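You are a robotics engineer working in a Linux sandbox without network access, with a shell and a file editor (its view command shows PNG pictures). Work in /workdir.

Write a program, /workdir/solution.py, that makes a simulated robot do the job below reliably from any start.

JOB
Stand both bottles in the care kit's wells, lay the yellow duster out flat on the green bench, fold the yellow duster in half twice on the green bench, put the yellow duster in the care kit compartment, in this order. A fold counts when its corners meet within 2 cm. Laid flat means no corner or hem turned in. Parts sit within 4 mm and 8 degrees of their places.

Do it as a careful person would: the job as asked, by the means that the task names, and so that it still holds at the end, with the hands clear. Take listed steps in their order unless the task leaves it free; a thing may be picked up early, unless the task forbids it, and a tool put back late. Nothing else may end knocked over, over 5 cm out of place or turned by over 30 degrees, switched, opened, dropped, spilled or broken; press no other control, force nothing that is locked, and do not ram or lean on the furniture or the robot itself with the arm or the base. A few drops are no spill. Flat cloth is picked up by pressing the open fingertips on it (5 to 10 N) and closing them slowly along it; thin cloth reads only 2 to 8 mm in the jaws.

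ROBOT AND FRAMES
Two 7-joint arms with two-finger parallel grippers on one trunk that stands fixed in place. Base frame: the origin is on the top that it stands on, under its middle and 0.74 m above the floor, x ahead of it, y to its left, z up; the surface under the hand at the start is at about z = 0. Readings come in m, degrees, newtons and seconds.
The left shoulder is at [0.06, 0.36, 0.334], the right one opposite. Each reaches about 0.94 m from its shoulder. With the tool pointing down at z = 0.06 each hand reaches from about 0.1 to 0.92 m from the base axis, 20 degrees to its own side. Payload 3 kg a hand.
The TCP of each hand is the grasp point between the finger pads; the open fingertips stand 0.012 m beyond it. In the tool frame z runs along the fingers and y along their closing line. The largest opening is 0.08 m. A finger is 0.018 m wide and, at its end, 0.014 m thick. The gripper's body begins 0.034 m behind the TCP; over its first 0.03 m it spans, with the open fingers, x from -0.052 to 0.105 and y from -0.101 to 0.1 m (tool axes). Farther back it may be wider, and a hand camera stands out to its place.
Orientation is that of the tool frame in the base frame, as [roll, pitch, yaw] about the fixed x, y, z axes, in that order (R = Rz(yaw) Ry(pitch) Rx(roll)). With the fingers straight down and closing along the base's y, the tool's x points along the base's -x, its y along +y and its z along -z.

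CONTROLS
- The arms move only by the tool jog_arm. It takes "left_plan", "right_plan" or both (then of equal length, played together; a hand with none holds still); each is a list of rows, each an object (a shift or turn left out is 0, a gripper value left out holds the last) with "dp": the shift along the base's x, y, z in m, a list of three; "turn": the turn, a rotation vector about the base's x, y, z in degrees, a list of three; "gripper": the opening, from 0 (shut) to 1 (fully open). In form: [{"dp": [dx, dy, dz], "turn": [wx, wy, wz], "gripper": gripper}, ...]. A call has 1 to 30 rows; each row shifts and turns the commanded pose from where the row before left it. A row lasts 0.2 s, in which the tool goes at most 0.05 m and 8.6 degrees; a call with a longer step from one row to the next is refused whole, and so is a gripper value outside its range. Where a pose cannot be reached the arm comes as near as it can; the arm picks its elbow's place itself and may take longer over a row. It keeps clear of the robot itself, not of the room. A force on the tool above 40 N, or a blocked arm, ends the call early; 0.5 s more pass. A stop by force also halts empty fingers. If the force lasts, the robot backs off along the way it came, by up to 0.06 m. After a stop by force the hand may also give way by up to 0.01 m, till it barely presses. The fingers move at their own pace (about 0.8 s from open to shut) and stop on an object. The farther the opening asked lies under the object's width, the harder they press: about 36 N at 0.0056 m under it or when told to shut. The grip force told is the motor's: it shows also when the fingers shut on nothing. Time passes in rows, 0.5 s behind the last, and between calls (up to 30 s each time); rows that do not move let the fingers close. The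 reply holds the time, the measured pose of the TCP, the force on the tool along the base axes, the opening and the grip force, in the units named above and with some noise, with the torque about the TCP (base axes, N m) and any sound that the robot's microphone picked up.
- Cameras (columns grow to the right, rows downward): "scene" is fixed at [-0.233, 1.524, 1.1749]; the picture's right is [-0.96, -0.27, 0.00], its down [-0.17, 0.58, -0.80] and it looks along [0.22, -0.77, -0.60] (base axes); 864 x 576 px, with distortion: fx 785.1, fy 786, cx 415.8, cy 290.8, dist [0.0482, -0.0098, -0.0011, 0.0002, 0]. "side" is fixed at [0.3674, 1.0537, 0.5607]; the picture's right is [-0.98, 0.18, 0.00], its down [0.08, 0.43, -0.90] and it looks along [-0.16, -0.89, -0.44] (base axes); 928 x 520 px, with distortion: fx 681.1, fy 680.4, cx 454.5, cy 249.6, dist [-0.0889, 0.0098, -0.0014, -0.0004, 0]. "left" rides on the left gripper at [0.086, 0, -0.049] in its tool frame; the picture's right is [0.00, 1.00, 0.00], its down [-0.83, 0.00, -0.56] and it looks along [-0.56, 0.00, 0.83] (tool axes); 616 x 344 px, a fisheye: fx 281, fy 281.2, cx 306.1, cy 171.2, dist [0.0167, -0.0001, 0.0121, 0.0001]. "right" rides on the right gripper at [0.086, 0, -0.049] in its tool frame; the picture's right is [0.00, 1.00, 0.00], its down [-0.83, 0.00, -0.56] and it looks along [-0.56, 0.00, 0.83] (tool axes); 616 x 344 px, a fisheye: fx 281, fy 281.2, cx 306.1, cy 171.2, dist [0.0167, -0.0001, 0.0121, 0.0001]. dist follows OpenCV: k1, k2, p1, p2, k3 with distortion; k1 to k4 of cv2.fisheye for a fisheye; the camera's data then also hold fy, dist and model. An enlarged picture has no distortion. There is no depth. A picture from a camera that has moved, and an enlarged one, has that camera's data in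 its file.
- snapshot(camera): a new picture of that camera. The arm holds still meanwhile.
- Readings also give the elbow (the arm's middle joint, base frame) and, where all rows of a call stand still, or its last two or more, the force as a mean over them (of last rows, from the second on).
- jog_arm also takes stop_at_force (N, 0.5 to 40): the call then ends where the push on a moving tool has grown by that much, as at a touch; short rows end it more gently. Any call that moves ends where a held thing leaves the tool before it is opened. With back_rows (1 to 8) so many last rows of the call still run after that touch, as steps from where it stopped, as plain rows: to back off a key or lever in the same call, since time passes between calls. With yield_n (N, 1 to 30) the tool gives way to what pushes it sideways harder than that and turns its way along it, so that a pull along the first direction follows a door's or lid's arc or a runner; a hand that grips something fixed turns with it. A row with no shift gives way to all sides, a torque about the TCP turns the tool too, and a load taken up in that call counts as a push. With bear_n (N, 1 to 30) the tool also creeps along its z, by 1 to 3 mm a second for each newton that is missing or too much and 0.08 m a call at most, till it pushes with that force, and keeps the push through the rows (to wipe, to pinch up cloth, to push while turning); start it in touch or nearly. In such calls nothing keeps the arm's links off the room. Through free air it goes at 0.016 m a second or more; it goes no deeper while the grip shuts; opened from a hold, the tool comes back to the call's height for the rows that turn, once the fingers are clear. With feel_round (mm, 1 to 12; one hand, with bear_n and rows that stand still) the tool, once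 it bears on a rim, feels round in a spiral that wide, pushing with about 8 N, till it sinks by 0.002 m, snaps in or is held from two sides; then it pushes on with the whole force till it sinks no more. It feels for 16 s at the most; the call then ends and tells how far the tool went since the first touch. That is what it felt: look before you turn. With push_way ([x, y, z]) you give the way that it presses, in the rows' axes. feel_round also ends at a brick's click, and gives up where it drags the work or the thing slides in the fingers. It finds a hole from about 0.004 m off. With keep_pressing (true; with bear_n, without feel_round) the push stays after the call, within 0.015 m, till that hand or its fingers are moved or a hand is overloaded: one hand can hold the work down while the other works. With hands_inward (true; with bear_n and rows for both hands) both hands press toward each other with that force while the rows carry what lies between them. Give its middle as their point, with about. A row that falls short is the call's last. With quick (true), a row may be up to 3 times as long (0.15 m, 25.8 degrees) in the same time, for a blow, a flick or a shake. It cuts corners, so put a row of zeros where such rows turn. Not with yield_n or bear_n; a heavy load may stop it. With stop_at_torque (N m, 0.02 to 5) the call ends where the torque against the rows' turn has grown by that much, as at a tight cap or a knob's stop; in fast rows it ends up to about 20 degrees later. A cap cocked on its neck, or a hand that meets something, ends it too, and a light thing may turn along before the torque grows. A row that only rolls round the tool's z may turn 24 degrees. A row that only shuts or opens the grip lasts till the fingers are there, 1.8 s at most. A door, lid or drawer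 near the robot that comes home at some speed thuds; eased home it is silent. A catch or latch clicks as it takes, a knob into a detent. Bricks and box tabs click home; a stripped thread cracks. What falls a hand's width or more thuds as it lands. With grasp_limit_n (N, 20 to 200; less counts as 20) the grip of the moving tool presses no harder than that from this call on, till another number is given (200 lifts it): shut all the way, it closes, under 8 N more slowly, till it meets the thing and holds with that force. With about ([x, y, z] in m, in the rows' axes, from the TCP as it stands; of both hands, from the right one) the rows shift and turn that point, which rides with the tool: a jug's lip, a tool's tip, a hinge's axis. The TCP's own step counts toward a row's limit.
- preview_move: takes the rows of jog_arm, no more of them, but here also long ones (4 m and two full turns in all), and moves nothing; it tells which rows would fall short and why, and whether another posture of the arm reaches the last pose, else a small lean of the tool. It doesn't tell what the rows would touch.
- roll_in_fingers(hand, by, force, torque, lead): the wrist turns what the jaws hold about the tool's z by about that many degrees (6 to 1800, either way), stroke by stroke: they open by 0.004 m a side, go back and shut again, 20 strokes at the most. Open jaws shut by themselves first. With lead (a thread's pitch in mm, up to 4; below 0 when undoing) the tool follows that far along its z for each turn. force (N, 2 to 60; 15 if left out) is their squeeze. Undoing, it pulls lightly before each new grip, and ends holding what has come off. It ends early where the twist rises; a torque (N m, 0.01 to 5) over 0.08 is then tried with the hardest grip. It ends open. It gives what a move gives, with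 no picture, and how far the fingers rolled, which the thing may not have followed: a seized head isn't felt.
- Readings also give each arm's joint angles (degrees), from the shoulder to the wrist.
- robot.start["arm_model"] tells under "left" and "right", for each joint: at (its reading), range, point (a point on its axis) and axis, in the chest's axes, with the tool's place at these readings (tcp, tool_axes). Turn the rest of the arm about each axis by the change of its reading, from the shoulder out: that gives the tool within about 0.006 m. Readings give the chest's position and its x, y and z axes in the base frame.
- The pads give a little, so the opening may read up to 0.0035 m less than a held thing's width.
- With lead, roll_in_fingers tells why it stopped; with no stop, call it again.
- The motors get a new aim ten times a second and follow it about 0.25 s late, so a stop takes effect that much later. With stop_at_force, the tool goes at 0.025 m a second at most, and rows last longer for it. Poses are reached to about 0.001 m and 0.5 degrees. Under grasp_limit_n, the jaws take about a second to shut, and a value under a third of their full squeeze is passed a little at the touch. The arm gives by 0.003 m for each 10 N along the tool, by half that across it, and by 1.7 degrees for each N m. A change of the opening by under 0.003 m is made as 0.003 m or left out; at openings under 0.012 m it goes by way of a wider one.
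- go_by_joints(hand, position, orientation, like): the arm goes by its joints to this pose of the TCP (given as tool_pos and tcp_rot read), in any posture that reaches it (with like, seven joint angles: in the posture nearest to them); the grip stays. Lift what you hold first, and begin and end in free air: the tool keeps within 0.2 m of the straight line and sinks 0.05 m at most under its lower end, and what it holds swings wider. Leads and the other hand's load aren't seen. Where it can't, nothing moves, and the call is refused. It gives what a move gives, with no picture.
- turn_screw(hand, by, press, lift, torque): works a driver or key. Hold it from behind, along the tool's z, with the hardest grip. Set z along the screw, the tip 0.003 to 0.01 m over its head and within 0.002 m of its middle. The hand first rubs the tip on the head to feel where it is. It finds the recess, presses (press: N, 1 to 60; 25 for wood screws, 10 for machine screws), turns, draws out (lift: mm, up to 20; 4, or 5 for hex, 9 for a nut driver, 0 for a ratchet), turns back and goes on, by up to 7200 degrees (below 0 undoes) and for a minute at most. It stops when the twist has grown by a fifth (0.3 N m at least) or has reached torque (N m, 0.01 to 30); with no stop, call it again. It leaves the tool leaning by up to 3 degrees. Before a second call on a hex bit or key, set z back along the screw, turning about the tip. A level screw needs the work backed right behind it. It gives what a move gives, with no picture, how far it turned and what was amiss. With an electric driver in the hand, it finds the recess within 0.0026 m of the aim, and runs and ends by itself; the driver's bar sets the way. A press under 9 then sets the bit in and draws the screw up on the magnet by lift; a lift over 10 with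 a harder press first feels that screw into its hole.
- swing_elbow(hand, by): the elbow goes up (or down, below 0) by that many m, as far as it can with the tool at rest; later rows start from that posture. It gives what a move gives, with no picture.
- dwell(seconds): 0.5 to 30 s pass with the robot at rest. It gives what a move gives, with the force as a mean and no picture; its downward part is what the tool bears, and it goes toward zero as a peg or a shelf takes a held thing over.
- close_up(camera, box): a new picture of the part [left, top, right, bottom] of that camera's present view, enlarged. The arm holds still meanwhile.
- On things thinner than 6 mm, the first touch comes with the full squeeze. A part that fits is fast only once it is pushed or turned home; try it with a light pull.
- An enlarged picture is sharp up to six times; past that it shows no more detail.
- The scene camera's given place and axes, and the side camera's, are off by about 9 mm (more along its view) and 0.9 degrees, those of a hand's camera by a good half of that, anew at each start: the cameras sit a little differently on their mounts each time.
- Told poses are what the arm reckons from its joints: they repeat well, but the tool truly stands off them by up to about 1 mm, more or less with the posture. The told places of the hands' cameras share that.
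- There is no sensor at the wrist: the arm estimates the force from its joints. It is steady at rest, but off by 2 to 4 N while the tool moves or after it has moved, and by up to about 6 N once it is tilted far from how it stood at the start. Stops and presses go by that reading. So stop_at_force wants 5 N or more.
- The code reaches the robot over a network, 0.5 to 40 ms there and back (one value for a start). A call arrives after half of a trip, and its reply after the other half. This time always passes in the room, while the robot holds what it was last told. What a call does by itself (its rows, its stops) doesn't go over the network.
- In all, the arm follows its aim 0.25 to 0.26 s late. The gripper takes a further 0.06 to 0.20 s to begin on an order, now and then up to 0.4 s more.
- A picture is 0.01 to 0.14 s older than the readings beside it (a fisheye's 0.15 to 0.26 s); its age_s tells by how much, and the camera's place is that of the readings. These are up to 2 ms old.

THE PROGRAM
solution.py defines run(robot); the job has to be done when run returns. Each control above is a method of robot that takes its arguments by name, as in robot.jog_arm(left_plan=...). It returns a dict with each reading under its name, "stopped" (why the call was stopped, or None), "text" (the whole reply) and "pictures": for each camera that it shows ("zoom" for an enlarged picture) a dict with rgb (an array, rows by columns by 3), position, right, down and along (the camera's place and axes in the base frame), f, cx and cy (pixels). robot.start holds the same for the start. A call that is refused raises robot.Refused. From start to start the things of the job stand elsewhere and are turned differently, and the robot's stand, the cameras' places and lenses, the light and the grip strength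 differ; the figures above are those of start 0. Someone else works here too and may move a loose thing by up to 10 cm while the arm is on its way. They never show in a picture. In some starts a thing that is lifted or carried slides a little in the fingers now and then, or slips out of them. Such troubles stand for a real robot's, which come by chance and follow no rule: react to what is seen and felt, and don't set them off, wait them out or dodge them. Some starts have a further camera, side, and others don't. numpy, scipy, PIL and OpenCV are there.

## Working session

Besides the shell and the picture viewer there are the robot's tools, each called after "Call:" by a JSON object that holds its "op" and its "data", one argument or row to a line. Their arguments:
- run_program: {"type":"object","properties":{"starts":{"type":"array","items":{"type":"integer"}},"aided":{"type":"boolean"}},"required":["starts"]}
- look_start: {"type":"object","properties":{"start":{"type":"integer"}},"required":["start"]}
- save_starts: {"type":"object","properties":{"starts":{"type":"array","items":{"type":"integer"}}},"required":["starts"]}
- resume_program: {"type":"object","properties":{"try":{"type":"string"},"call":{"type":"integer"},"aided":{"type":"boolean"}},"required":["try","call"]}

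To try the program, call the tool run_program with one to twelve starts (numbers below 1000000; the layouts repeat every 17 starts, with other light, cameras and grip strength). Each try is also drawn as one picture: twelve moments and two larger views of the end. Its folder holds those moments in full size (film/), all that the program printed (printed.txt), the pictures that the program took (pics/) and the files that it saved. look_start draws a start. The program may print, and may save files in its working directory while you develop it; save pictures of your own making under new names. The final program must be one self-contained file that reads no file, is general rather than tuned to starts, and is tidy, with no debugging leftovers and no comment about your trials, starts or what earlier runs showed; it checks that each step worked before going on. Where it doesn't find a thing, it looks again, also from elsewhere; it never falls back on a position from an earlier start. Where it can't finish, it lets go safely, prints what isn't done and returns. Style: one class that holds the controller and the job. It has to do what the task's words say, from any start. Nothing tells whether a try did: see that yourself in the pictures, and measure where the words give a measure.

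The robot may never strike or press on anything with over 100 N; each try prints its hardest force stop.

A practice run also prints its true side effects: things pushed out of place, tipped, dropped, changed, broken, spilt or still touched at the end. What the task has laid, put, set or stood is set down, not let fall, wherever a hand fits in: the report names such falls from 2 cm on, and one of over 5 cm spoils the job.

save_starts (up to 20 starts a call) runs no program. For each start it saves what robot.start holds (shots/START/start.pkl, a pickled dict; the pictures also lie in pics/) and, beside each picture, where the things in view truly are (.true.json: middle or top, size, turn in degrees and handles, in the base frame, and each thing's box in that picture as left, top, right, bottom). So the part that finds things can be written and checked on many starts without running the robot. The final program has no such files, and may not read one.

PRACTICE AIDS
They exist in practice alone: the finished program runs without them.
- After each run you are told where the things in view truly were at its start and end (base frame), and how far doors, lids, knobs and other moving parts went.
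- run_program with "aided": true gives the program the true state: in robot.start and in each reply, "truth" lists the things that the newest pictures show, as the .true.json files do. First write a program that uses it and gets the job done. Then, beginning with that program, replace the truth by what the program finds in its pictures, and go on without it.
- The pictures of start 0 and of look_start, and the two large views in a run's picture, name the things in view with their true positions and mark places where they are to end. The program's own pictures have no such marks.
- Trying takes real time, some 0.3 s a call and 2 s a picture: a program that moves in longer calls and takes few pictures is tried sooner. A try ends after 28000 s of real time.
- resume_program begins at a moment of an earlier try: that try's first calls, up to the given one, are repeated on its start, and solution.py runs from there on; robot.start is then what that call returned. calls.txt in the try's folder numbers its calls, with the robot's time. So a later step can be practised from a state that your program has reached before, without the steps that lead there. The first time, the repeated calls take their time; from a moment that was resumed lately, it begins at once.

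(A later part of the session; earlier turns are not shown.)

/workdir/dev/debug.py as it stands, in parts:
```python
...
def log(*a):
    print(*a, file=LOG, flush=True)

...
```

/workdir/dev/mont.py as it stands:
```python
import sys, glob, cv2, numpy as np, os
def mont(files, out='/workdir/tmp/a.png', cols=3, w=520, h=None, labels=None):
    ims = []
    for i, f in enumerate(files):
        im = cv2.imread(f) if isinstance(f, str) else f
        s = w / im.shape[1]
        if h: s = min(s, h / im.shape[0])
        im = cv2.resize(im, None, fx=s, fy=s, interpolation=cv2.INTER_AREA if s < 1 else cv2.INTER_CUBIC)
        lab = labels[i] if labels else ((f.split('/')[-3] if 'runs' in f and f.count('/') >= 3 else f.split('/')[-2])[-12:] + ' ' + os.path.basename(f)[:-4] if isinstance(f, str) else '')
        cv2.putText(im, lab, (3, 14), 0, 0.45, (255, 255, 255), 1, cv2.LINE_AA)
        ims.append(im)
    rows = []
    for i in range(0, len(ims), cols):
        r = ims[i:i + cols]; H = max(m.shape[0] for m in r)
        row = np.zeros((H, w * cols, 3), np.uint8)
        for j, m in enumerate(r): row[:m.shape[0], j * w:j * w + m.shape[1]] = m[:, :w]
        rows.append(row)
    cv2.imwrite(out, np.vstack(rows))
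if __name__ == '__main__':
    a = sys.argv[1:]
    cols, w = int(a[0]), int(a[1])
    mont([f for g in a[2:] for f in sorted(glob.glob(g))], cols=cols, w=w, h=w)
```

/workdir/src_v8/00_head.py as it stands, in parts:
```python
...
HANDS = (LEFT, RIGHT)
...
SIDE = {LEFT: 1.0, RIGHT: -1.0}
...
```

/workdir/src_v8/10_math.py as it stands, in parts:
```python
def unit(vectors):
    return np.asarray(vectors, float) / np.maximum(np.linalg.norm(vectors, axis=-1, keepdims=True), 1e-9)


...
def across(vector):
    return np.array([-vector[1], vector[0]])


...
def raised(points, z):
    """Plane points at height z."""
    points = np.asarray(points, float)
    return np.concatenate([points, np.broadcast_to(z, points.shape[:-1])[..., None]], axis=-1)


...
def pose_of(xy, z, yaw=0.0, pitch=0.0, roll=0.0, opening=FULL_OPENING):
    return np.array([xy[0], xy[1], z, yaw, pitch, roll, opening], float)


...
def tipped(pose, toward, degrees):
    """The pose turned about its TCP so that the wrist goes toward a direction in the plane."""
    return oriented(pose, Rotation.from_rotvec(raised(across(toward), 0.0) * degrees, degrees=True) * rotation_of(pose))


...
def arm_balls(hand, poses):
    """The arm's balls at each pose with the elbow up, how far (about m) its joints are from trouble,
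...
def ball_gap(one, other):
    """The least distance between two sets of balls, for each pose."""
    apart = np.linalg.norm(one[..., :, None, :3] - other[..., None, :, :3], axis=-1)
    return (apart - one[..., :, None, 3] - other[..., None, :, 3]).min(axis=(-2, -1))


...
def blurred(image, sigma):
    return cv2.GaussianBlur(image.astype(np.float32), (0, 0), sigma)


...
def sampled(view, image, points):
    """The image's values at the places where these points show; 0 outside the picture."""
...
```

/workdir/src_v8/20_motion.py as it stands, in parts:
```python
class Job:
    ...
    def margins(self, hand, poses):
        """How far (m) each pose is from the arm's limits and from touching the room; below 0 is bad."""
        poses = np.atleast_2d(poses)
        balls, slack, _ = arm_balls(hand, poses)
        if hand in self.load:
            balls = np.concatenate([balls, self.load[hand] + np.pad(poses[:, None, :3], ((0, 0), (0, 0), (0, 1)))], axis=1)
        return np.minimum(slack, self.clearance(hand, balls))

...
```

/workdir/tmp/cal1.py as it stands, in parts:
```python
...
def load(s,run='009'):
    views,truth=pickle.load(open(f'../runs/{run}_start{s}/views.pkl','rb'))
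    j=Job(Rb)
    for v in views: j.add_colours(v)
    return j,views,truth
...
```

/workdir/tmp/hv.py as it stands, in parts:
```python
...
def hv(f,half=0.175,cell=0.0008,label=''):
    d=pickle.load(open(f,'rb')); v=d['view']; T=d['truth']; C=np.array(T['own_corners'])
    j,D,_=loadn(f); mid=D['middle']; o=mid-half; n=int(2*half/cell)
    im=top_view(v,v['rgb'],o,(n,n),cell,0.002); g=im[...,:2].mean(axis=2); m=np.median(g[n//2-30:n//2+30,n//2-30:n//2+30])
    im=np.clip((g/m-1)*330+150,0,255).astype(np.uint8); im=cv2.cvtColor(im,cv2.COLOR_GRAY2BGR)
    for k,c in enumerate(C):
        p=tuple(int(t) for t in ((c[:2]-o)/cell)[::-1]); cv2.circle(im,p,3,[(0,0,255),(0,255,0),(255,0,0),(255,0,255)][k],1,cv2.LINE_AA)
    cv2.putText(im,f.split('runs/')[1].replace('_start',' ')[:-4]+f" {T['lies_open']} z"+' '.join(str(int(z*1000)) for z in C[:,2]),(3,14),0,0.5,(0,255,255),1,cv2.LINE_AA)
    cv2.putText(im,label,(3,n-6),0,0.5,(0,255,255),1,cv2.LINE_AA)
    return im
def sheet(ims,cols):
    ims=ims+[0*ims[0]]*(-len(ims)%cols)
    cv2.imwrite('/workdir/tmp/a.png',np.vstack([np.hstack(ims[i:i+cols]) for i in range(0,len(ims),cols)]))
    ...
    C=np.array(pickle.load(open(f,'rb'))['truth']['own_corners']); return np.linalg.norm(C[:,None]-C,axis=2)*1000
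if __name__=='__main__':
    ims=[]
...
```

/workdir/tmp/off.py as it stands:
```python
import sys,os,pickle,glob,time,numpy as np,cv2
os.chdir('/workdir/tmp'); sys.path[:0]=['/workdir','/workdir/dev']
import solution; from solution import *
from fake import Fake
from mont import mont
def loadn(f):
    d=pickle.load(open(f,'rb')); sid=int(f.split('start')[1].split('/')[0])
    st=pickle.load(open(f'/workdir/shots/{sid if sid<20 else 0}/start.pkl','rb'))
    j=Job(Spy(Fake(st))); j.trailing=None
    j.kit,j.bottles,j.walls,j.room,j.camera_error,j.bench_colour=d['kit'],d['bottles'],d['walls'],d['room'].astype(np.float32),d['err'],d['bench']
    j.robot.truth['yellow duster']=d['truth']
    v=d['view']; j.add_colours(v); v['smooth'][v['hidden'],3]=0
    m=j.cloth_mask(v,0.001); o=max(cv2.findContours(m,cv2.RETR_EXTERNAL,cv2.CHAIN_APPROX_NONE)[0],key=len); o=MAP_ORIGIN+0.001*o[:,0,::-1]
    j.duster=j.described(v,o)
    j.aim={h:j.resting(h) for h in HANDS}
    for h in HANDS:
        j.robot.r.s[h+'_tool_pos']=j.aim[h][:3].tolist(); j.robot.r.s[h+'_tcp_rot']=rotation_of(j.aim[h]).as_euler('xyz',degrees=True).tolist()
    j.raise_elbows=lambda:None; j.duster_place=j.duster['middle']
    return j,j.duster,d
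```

View /workdir/tmp/a.png

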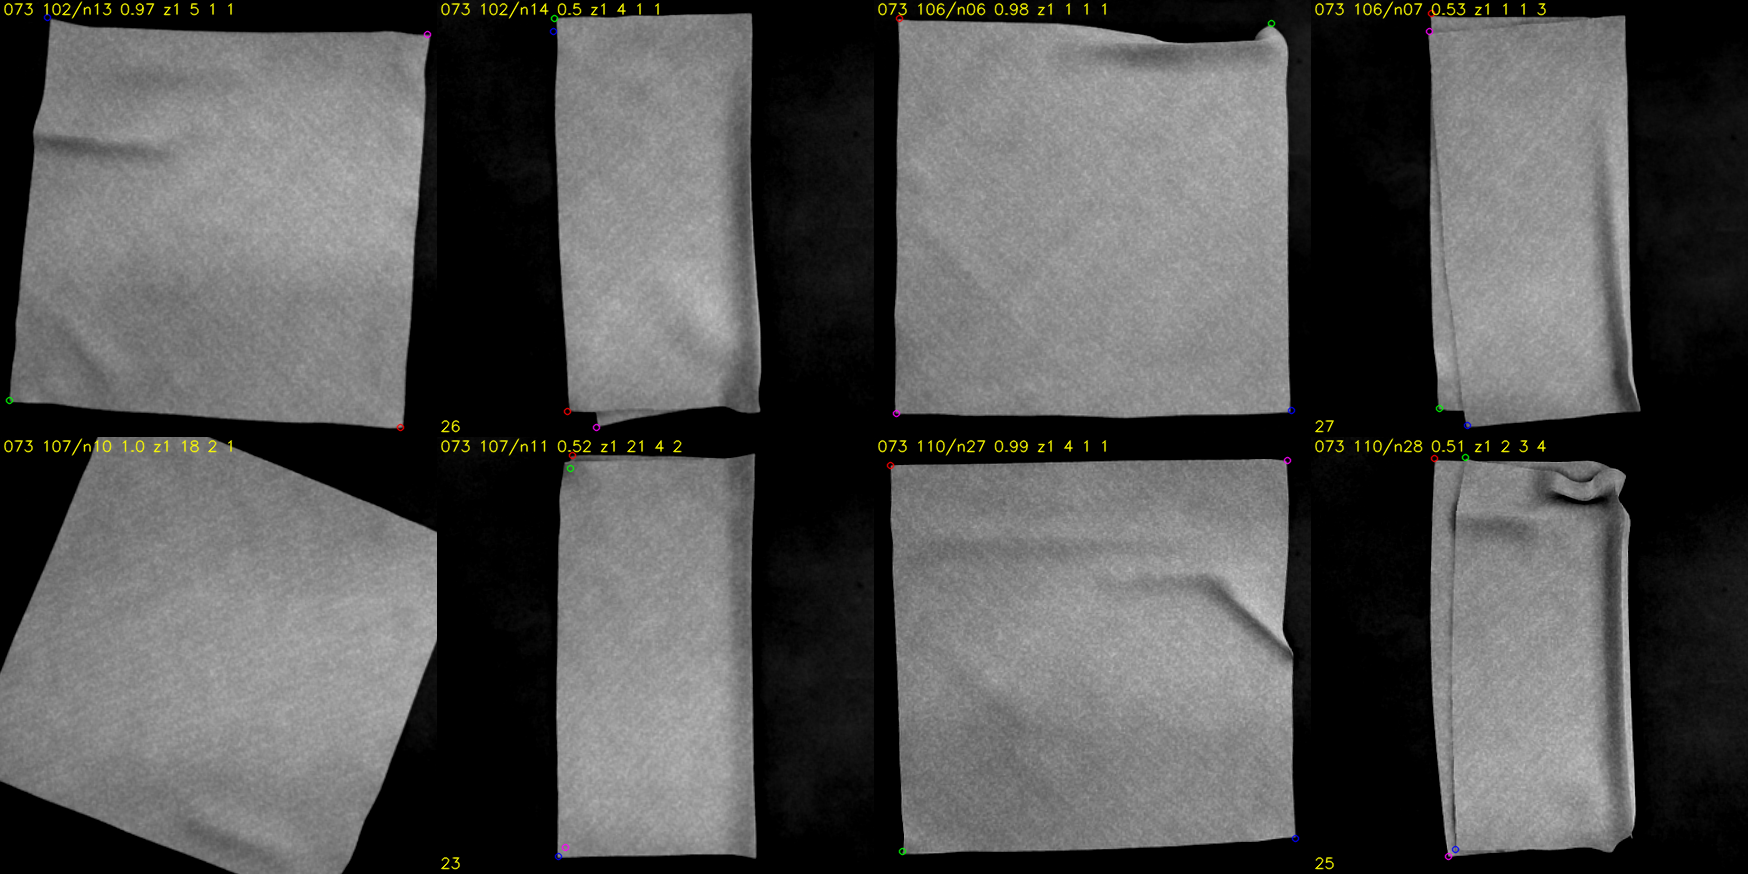

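```bash
cd /workdir/tmp && cat > fl.py <<'E'
from hv import *
def feats(j,D):
    q=D['quad']; o=D['outline']; v=D['view']
    sides=np.linalg.norm(q-np.roll(q,1,0),axis=1); diag=np.linalg.norm(q[:2]-q[2:],axis=1)
    depth=np.min([(o-a)@across(unit(b-a)) for a,b in zip(q,np.roll(q,-1,0))],axis=0)
    u=np.linspace(0.025,0.975,200); U,V=np.meshgrid(u,u,indexing='ij')
    P=(q[0]*((1-U)*(1-V))[...,None]+q[1]*(U*(1-V))[...,None]+q[2]*(U*V)[...,None]+q[3]*((1-U)*V)[...,None])
    L=sampled(v,np.log(v['smooth'][...,:2].mean(axis=2)+0.02),raised(P,0.002))
    b=blurred(L,1.5)-blurred(L,9)
    return dict(side=np.ptp(sides)*1000,diag=np.ptp(diag)*1000,dent=depth.max()*1000,out=-depth.min()*1000,shade=np.abs(b).max()*100,miss=D['missing'].max()*1000,fill=D['fill']*100)
def hv2(f,label):
    j,D,d=loadn(f); v=D['view']; q=D['frame']; a=unit(q[1]-q[0]); u=np.linspace(-0.175,0.175,270); U,V=np.meshgrid(u,u,indexing='ij')
    P=D['middle']+U[...,None]*a+V[...,None]*across(a)
    g=sampled(v,v['smooth'][...,:2].mean(axis=2),raised(P,0.002)); m=np.median(g[100:170,100:170])
    im=cv2.cvtColor(np.clip((g/m-1)*400+150,0,255).astype(np.uint8),cv2.COLOR_GRAY2BGR); C=np.array(d['truth']['own_corners'])
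    for k,c in enumerate(C):
        p=((c[:2]-D['middle'])@np.array([across(a),a]).T+0.175)/0.35*270; cv2.circle(im,tuple(int(t) for t in p),3,(0,0,255) if c[2]<0.006 else (0,255,0),1,cv2.LINE_AA)
    for k,t in enumerate([f.split('runs/0')[1].replace('_start',' ')[:-4]+f" T{d['truth']['lies_open']}"]+label):
        cv2.putText(im,t,(40,105+18*k),0,0.45,(160,0,0),1,cv2.LINE_AA)
    return im
if __name__=='__main__':
    R=[]
    for f in sorted(glob.glob('/workdir/runs/073_start*/n*.pkl')+glob.glob('/workdir/runs/068_start*/n*.pkl')):
        T=pickle.load(open(f,'rb'))['truth']
        if T['lies_open']<0.93: continue
        j,D,_=loadn(f); F=feats(j,D)
        if F['miss']<12: R.append((F['shade']/4+F['dent']/2+F['side']/4+F['miss']/4,f,F))
    R.sort(key=lambda r:r[0]); print(len(R))
    sheet([hv2(f,[f"side {F['side']:.0f} diag {F['diag']:.0f}",f"dent {F['dent']:.1f} out {F['out']:.1f}",f"shade {F['shade']:.1f} miss {F['miss']:.1f}",f"fill {F['fill']:.1f}"]) for _,f,F in R[:42]],7)
E
python3 fl.py
```

```text
80
```

View /workdir/tmp/a.png

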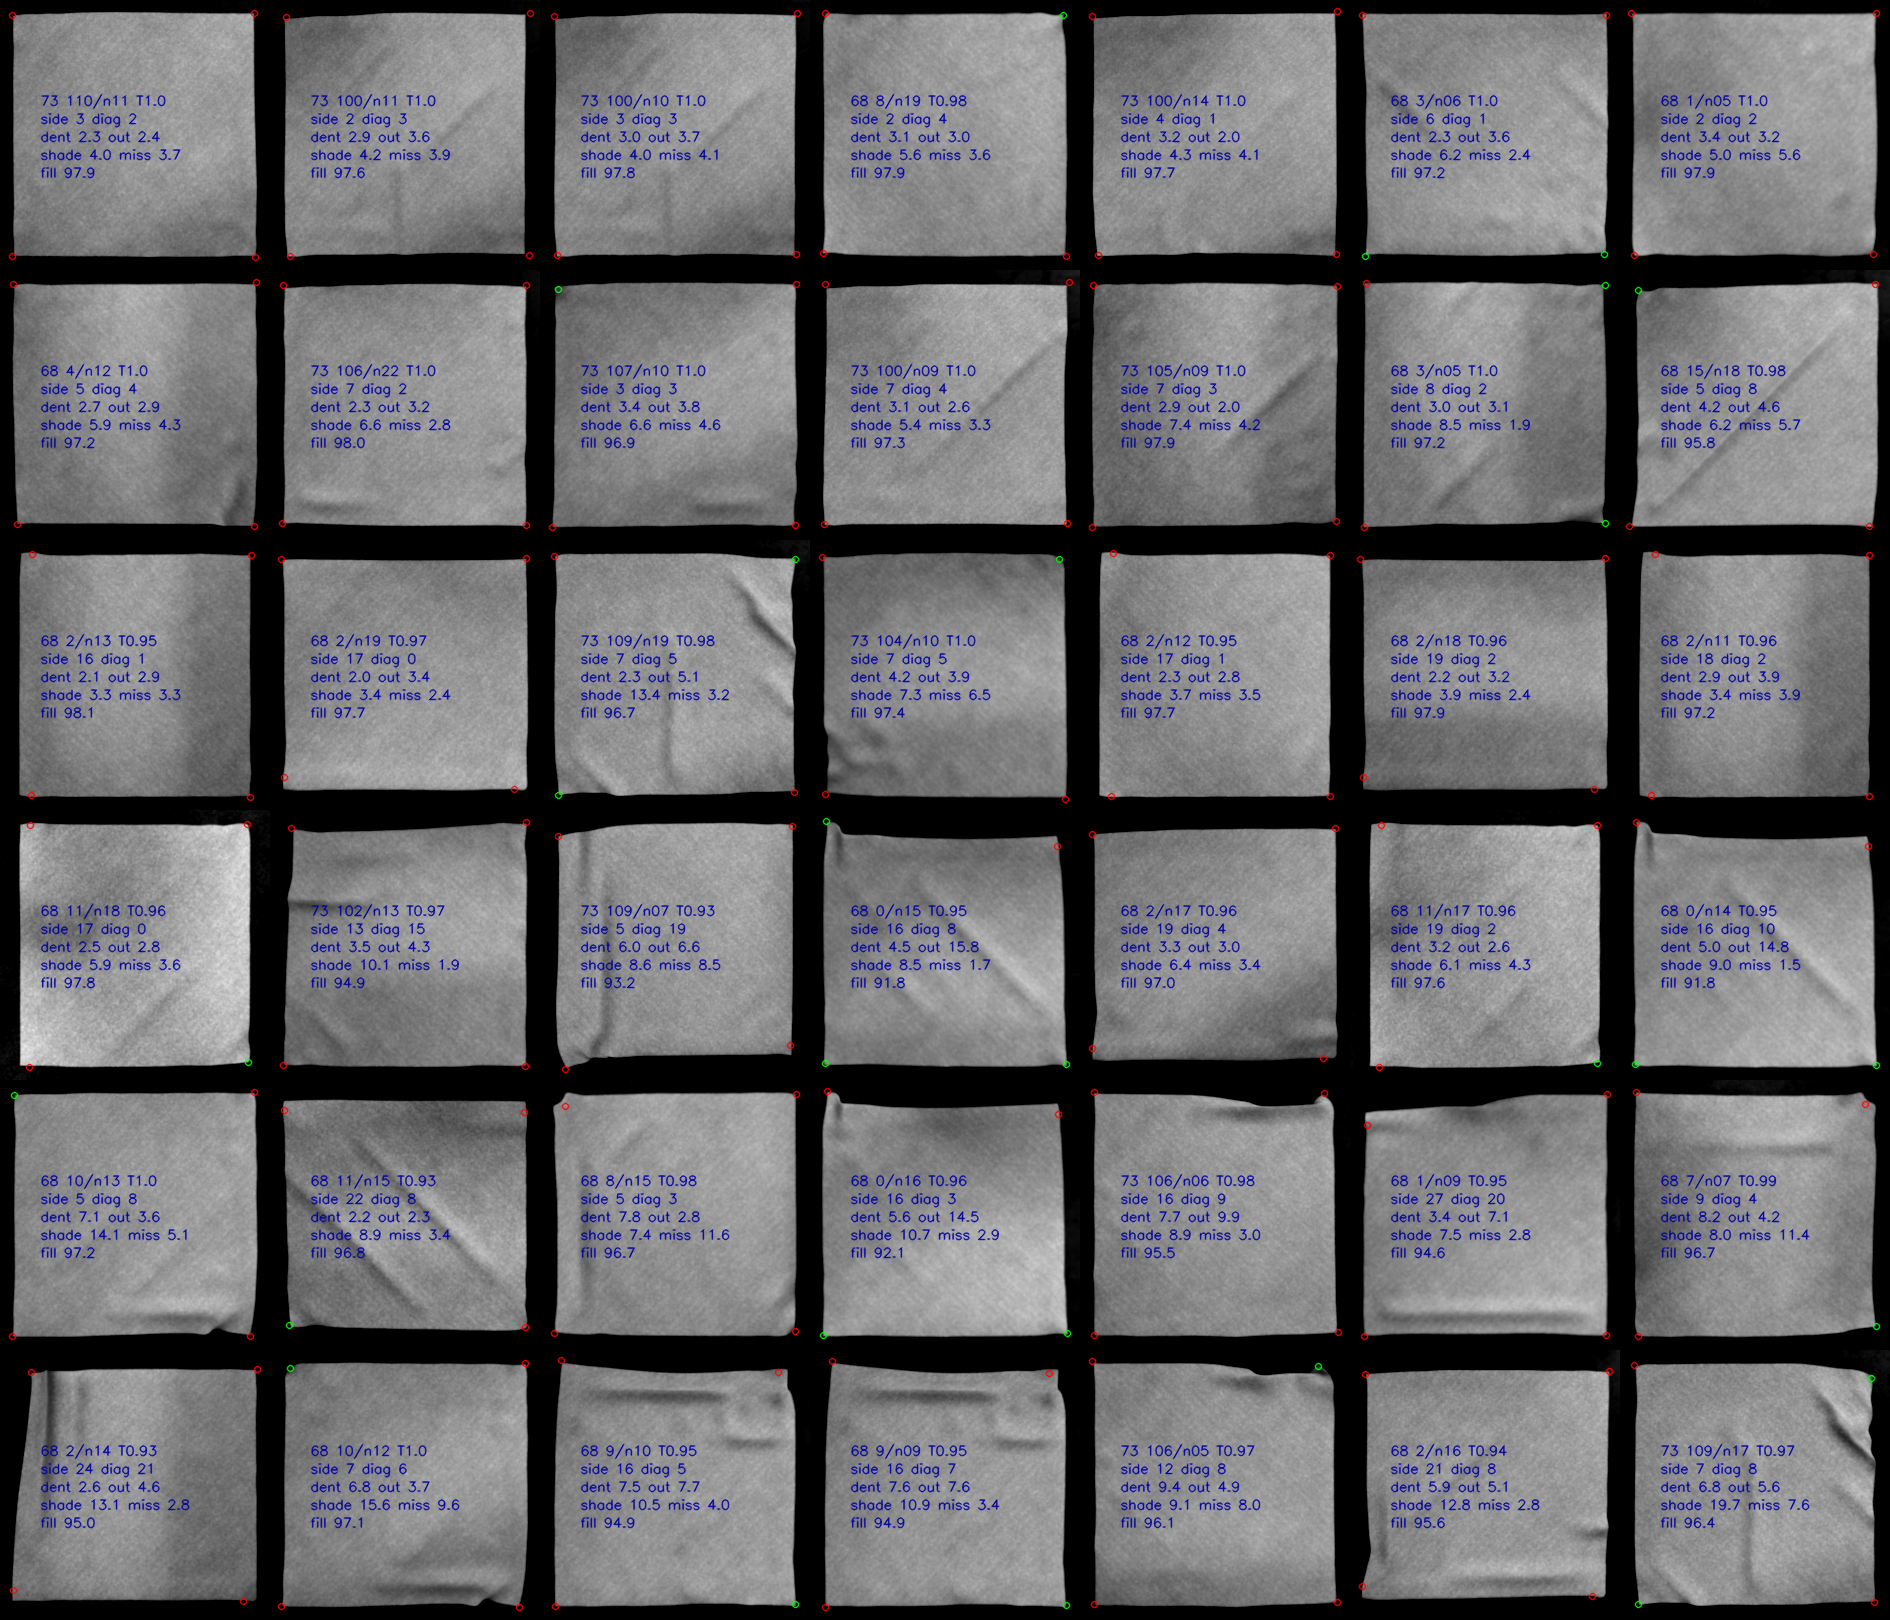

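```bash
cd /workdir/tmp && cat > m2.py <<'E'
from off import *
j,D,d=loadn('/workdir/runs/073_start101/n14.pkl'); j.room=None; j.kit=None; j.bottles={}
np.set_printoptions(linewidth=200,precision=0,suppress=True)
xs=np.arange(0.26,0.57,0.02)
print('x',xs*100)
for z,lean,ap,tip in ((0.014,18,0.124,0),(0.014,15,0.128,0),(0.03,18,0.124,12),(0.03,18,0.124,-12),(0.18,18,0.124,0),(0.18,18,0.124,15)):
    print('z',z,'lean',lean,'apart',ap,'tip',tip)
    for y in (0,0.05,0.1,0.15):
        P={h:np.array([tipped(pose_of((x,y+SIDE[h]*ap/2),z,-90*SIDE[h],-lean,opening=0.07),np.array([1.,0]),tip) for x in xs]) for h in HANDS}
        gap=ball_gap(*(arm_balls(h,P[h])[0] for h in HANDS))
        m=np.minimum(*(j.margins(h,P[h]) for h in HANDS))
        print('  y',y,m*1000,'gap',gap[[0,7,-1]]*1000, 'twist', np.max([arm_balls(h,P[h])[2][[2,7]] for h in HANDS],axis=0))
E
python3 m2.py; cd ..; python3 - <<'E'
import glob,re,collections
M=collections.defaultdict(float)
for f in glob.glob('runs/*/log.txt'):
    s=int(f.split('start')[1].split('/')[0])
    for m in re.finditer(r'open (1\.0|0\.9[5-9]) top \S+ sides \[([^\]]*)\]',open(f).read()):
        M[s]=max(M[s],max(map(float,m[2].split())))
print(sorted(M.items()))
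E
python3 - <<'E'
import json,glob
for s in range(17):
    d=json.load(open(glob.glob(f'/workdir/shots/{s}/pics/*scene*.true.json')[0])); L=d if isinstance(d,list) else d.get('things',d)
    T={t['name']:t for t in L}
    k=T['wooden care kit']; print(s,k['centre'][:2],k.get('turn',k.get('turned',k.get('yaw'))),'| brush',T.get('hand brush',{}).get('centre'),T.get('hand brush',{}).get('size'))
E
```

```text
x [26. 28. 30. 32. 34. 36. 38. 40. 42. 44. 46. 48. 50. 52. 54. 56.]
z 0.014 lean 18 apart 0.124 tip 0
  y 0 [-2. -1. -1. -1. -1. -1. -1. -2. -1. -1.  1.  2.  5.  7. 10. 13.] gap [ 1. 45. 45.] twist [83. 57.]
  y 0.05 [-1. -1. -1. -2. -3. -3. -4. -4. -3. -2. -1.  2.  4.  7. 10. 13.] gap [19. 45. 45.] twist [95. 63.]
  y 0.1 [-7. -2. -3. -4. -5. -6. -6. -6. -5. -3. -1.  2.  5.  8. 11. 15.] gap [43. 45. 45.] twist [101.  68.]
  y 0.15 [-7. -6. -7. -8. -8. -8. -8. -7. -5. -2.  1.  4.  7. 10. 14. 16.] gap [37. 45. 45.] twist [102.  69.]
z 0.014 lean 15 apart 0.128 tip 0
  y 0 [-2. -2. -2. -3. -4. -5. -6. -6. -6. -5. -3. -1.  2.  5.  8. 12.] gap [41. 41. 41.] twist [63. 44.]
  y 0.05 [-3. -2. -4. -5. -6. -7. -8. -8. -7. -5. -3. -0.  2.  5.  8. 11.] gap [41. 41. 41.] twist [80. 51.]
  y 0.1 [ -4.  -6.  -8.  -9. -10. -10. -10.  -9.  -7.  -4.  -1.   1.   3.   6.   9.  12.] gap [35. 41. 41.] twist [91. 56.]
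  y 0.15 [-10. -11. -12. -13. -12. -11. -10.  -7.  -5.  -2.   1.   3.   5.   7.  10.  13.] gap [23. 41. 41.] twist [95. 60.]
z 0.03 lean 18 apart 0.124 tip 12
  y 0 [11. 12. 13. 14. 16. 18. 20. 22. 25. 27. 30. 33. 36. 36. 36. 36.] gap [45. 45. 45.] twist [69. 54.]
  y 0.05 [ 9. 11. 12. 14. 16. 18. 20. 22. 25. 28. 30. 33. 36. 36. 36. 36.] gap [45. 45. 45.] twist [71. 55.]
  y 0.1 [ 8. 10. 12. 14. 16. 18. 20. 23. 26. 28. 31. 34. 36. 36. 36. 36.] gap [45. 45. 45.] twist [71. 54.]
  y 0.15 [-10.   3.  12.  14.  17.  19.  22.  25.  27.  29.  32.  35.  36.  36.  36.  36.] gap [45. 45. 45.] twist [69. 51.]
z 0.03 lean 18 apart 0.124 tip -12
  y 0 [-123. -103.  -76.  -40.  -10.   -4.   -0.    1.    1.    0.   -1.   -3.   -5.   -7.   -8.   -9.] gap [-49.  45.  45.] twist [153.  66.]
  y 0.05 [-108. -120.  -77.  -56.  -32.   -8.   -5.   -3.   -1.   -1.   -4.   -6.   -8.  -10.  -11.  -12.] gap [-19.  45.  45.] twist [153.  90.]
  y 0.1 [-95. -83. -69. -54. -36. -16.  -4.  -3.  -4.  -6.  -9. -11. -13. -14. -15. -14.] gap [45. 45. 45.] twist [150. 101.]
  y 0.15 [-80. -70. -57. -44. -29. -13.  -6.  -9. -11. -14. -16. -17. -18. -17. -16. -13.] gap [45. 38. 45.] twist [144. 104.]
z 0.18 lean 18 apart 0.124 tip 0
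  y 0 [-15.  -1.  10.  12.  14.  16.  18.  21.  23.  25.  28.  30.  33.  35.  38.  41.] gap [45. 45. 45.] twist [32. 33.]
  y 0.05 [-50. -35. -19.  -2.  12.  14.  16.  19.  21.  24.  26.  29.  32.  35.  38.  41.] gap [45. 45. 45.] twist [33. 34.]
  y 0.1 [-80. -64. -46. -28. -10.   8.  16.  19.  21.  24.  27.  29.  32.  35.  38.  42.] gap [45. 45. 45.] twist [33. 34.]
  y 0.15 [-103.  -85.  -67.  -48.  -28.   -9.   10.   20.   22.   25.   28.   31.   34.   37.   41.   44.] gap [45. 45. 45.] twist [32. 33.]
z 0.18 lean 18 apart 0.124 tip 15
  y 0 [26. 41. 48. 50. 52. 54. 57. 59. 61. 64. 66. 69. 72. 75. 78. 81.] gap [45. 45. 45.] twist [39. 35.]
  y 0.05 [-6. 10. 26. 43. 49. 52. 54. 57. 60. 62. 65. 68. 71. 74. 77. 81.] gap [45. 45. 45.] twist [40. 35.]
  y 0.1 [-33. -16.   2.  20.  39.  51.  53.  56.  59.  62.  65.  68.  71.  74.  78.  81.] gap [45. 45. 45.] twist [40. 35.]
  y 0.15 [-53. -34. -15.   4.  23.  42.  53.  56.  59.  62.  65.  69.  72.  76.  79.  83.] gap [45. 45. 45.] twist [39. 35.]
[(0, 0.317), (1, 0.316), (2, 0.318), (3, 0.317), (4, 0.317), (5, 0.316), (6, 0.318), (7, 0.317), (8, 0.318), (9, 0.318), (10, 0.316), (11, 0.316), (12, 0.313), (13, 0.319), (14, 0.317), (15, 0.317), (16, 0.318), (100, 0.318), (101, 0.313), (102, 0.316), (103, 0.316), (104, 0.311), (105, 0.316), (106, 0.316), (107, 0.315), (108, 0.317), (109, 0.313), (110, 0.318)]
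0 [0.361, -0.444] 8.0 | brush [0.67, -0.11, 0.039] [0.284, 0.036, 0.078]
1 [0.456, -0.476] 3.0 | brush [0.62, -0.06, 0.039] [0.284, 0.036, 0.078]
2 [0.326, -0.388] 113.0 | brush [0.67, -0.01, 0.039] [0.284, 0.036, 0.078]
3 [0.281, -0.355] -6.0 | brush [0.67, -0.11, 0.039] [0.284, 0.036, 0.078]
4 [0.275, -0.436] 83.0 | brush [0.67, -0.11, 0.039] [0.284, 0.036, 0.078]
5 [0.27, -0.375] -98.0 | brush [0.67, -0.11, 0.039] [0.284, 0.036, 0.078]
6 [0.294, -0.37] 178.0 | brush [0.67, -0.11, 0.039] [0.284, 0.036, 0.078]
7 [0.307, -0.325] -65.0 | brush [0.67, -0.01, 0.039] [0.284, 0.036, 0.078]
8 [0.303, -0.425] 30.0 | brush [0.67, -0.11, 0.039] [0.284, 0.036, 0.078]
9 [0.295, -0.39] -106.0 | brush [0.67, -0.01, 0.039] [0.284, 0.036, 0.078]
10 [0.299, -0.427] -75.0 | brush [0.67, -0.11, 0.039] [0.284, 0.036, 0.078]
11 [0.335, -0.44] 150.0 | brush [0.62, -0.06, 0.039] [0.284, 0.036, 0.078]
12 [0.292, -0.364] -88.0 | brush [0.67, -0.01, 0.039] [0.284, 0.036, 0.078]
13 [0.302, -0.543] -167.0 | brush [0.67, -0.11, 0.039] [0.284, 0.036, 0.078]
14 [0.315, -0.371] 115.0 | brush [0.67, -0.01, 0.039] [0.284, 0.036, 0.078]
15 [0.435, -0.181] -95.0 | brush [0.67, -0.01, 0.039] [0.284, 0.036, 0.078]
16 [0.282, -0.379] 58.0 | brush [0.67, -0.01, 0.039] [0.284, 0.036, 0.078]
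```

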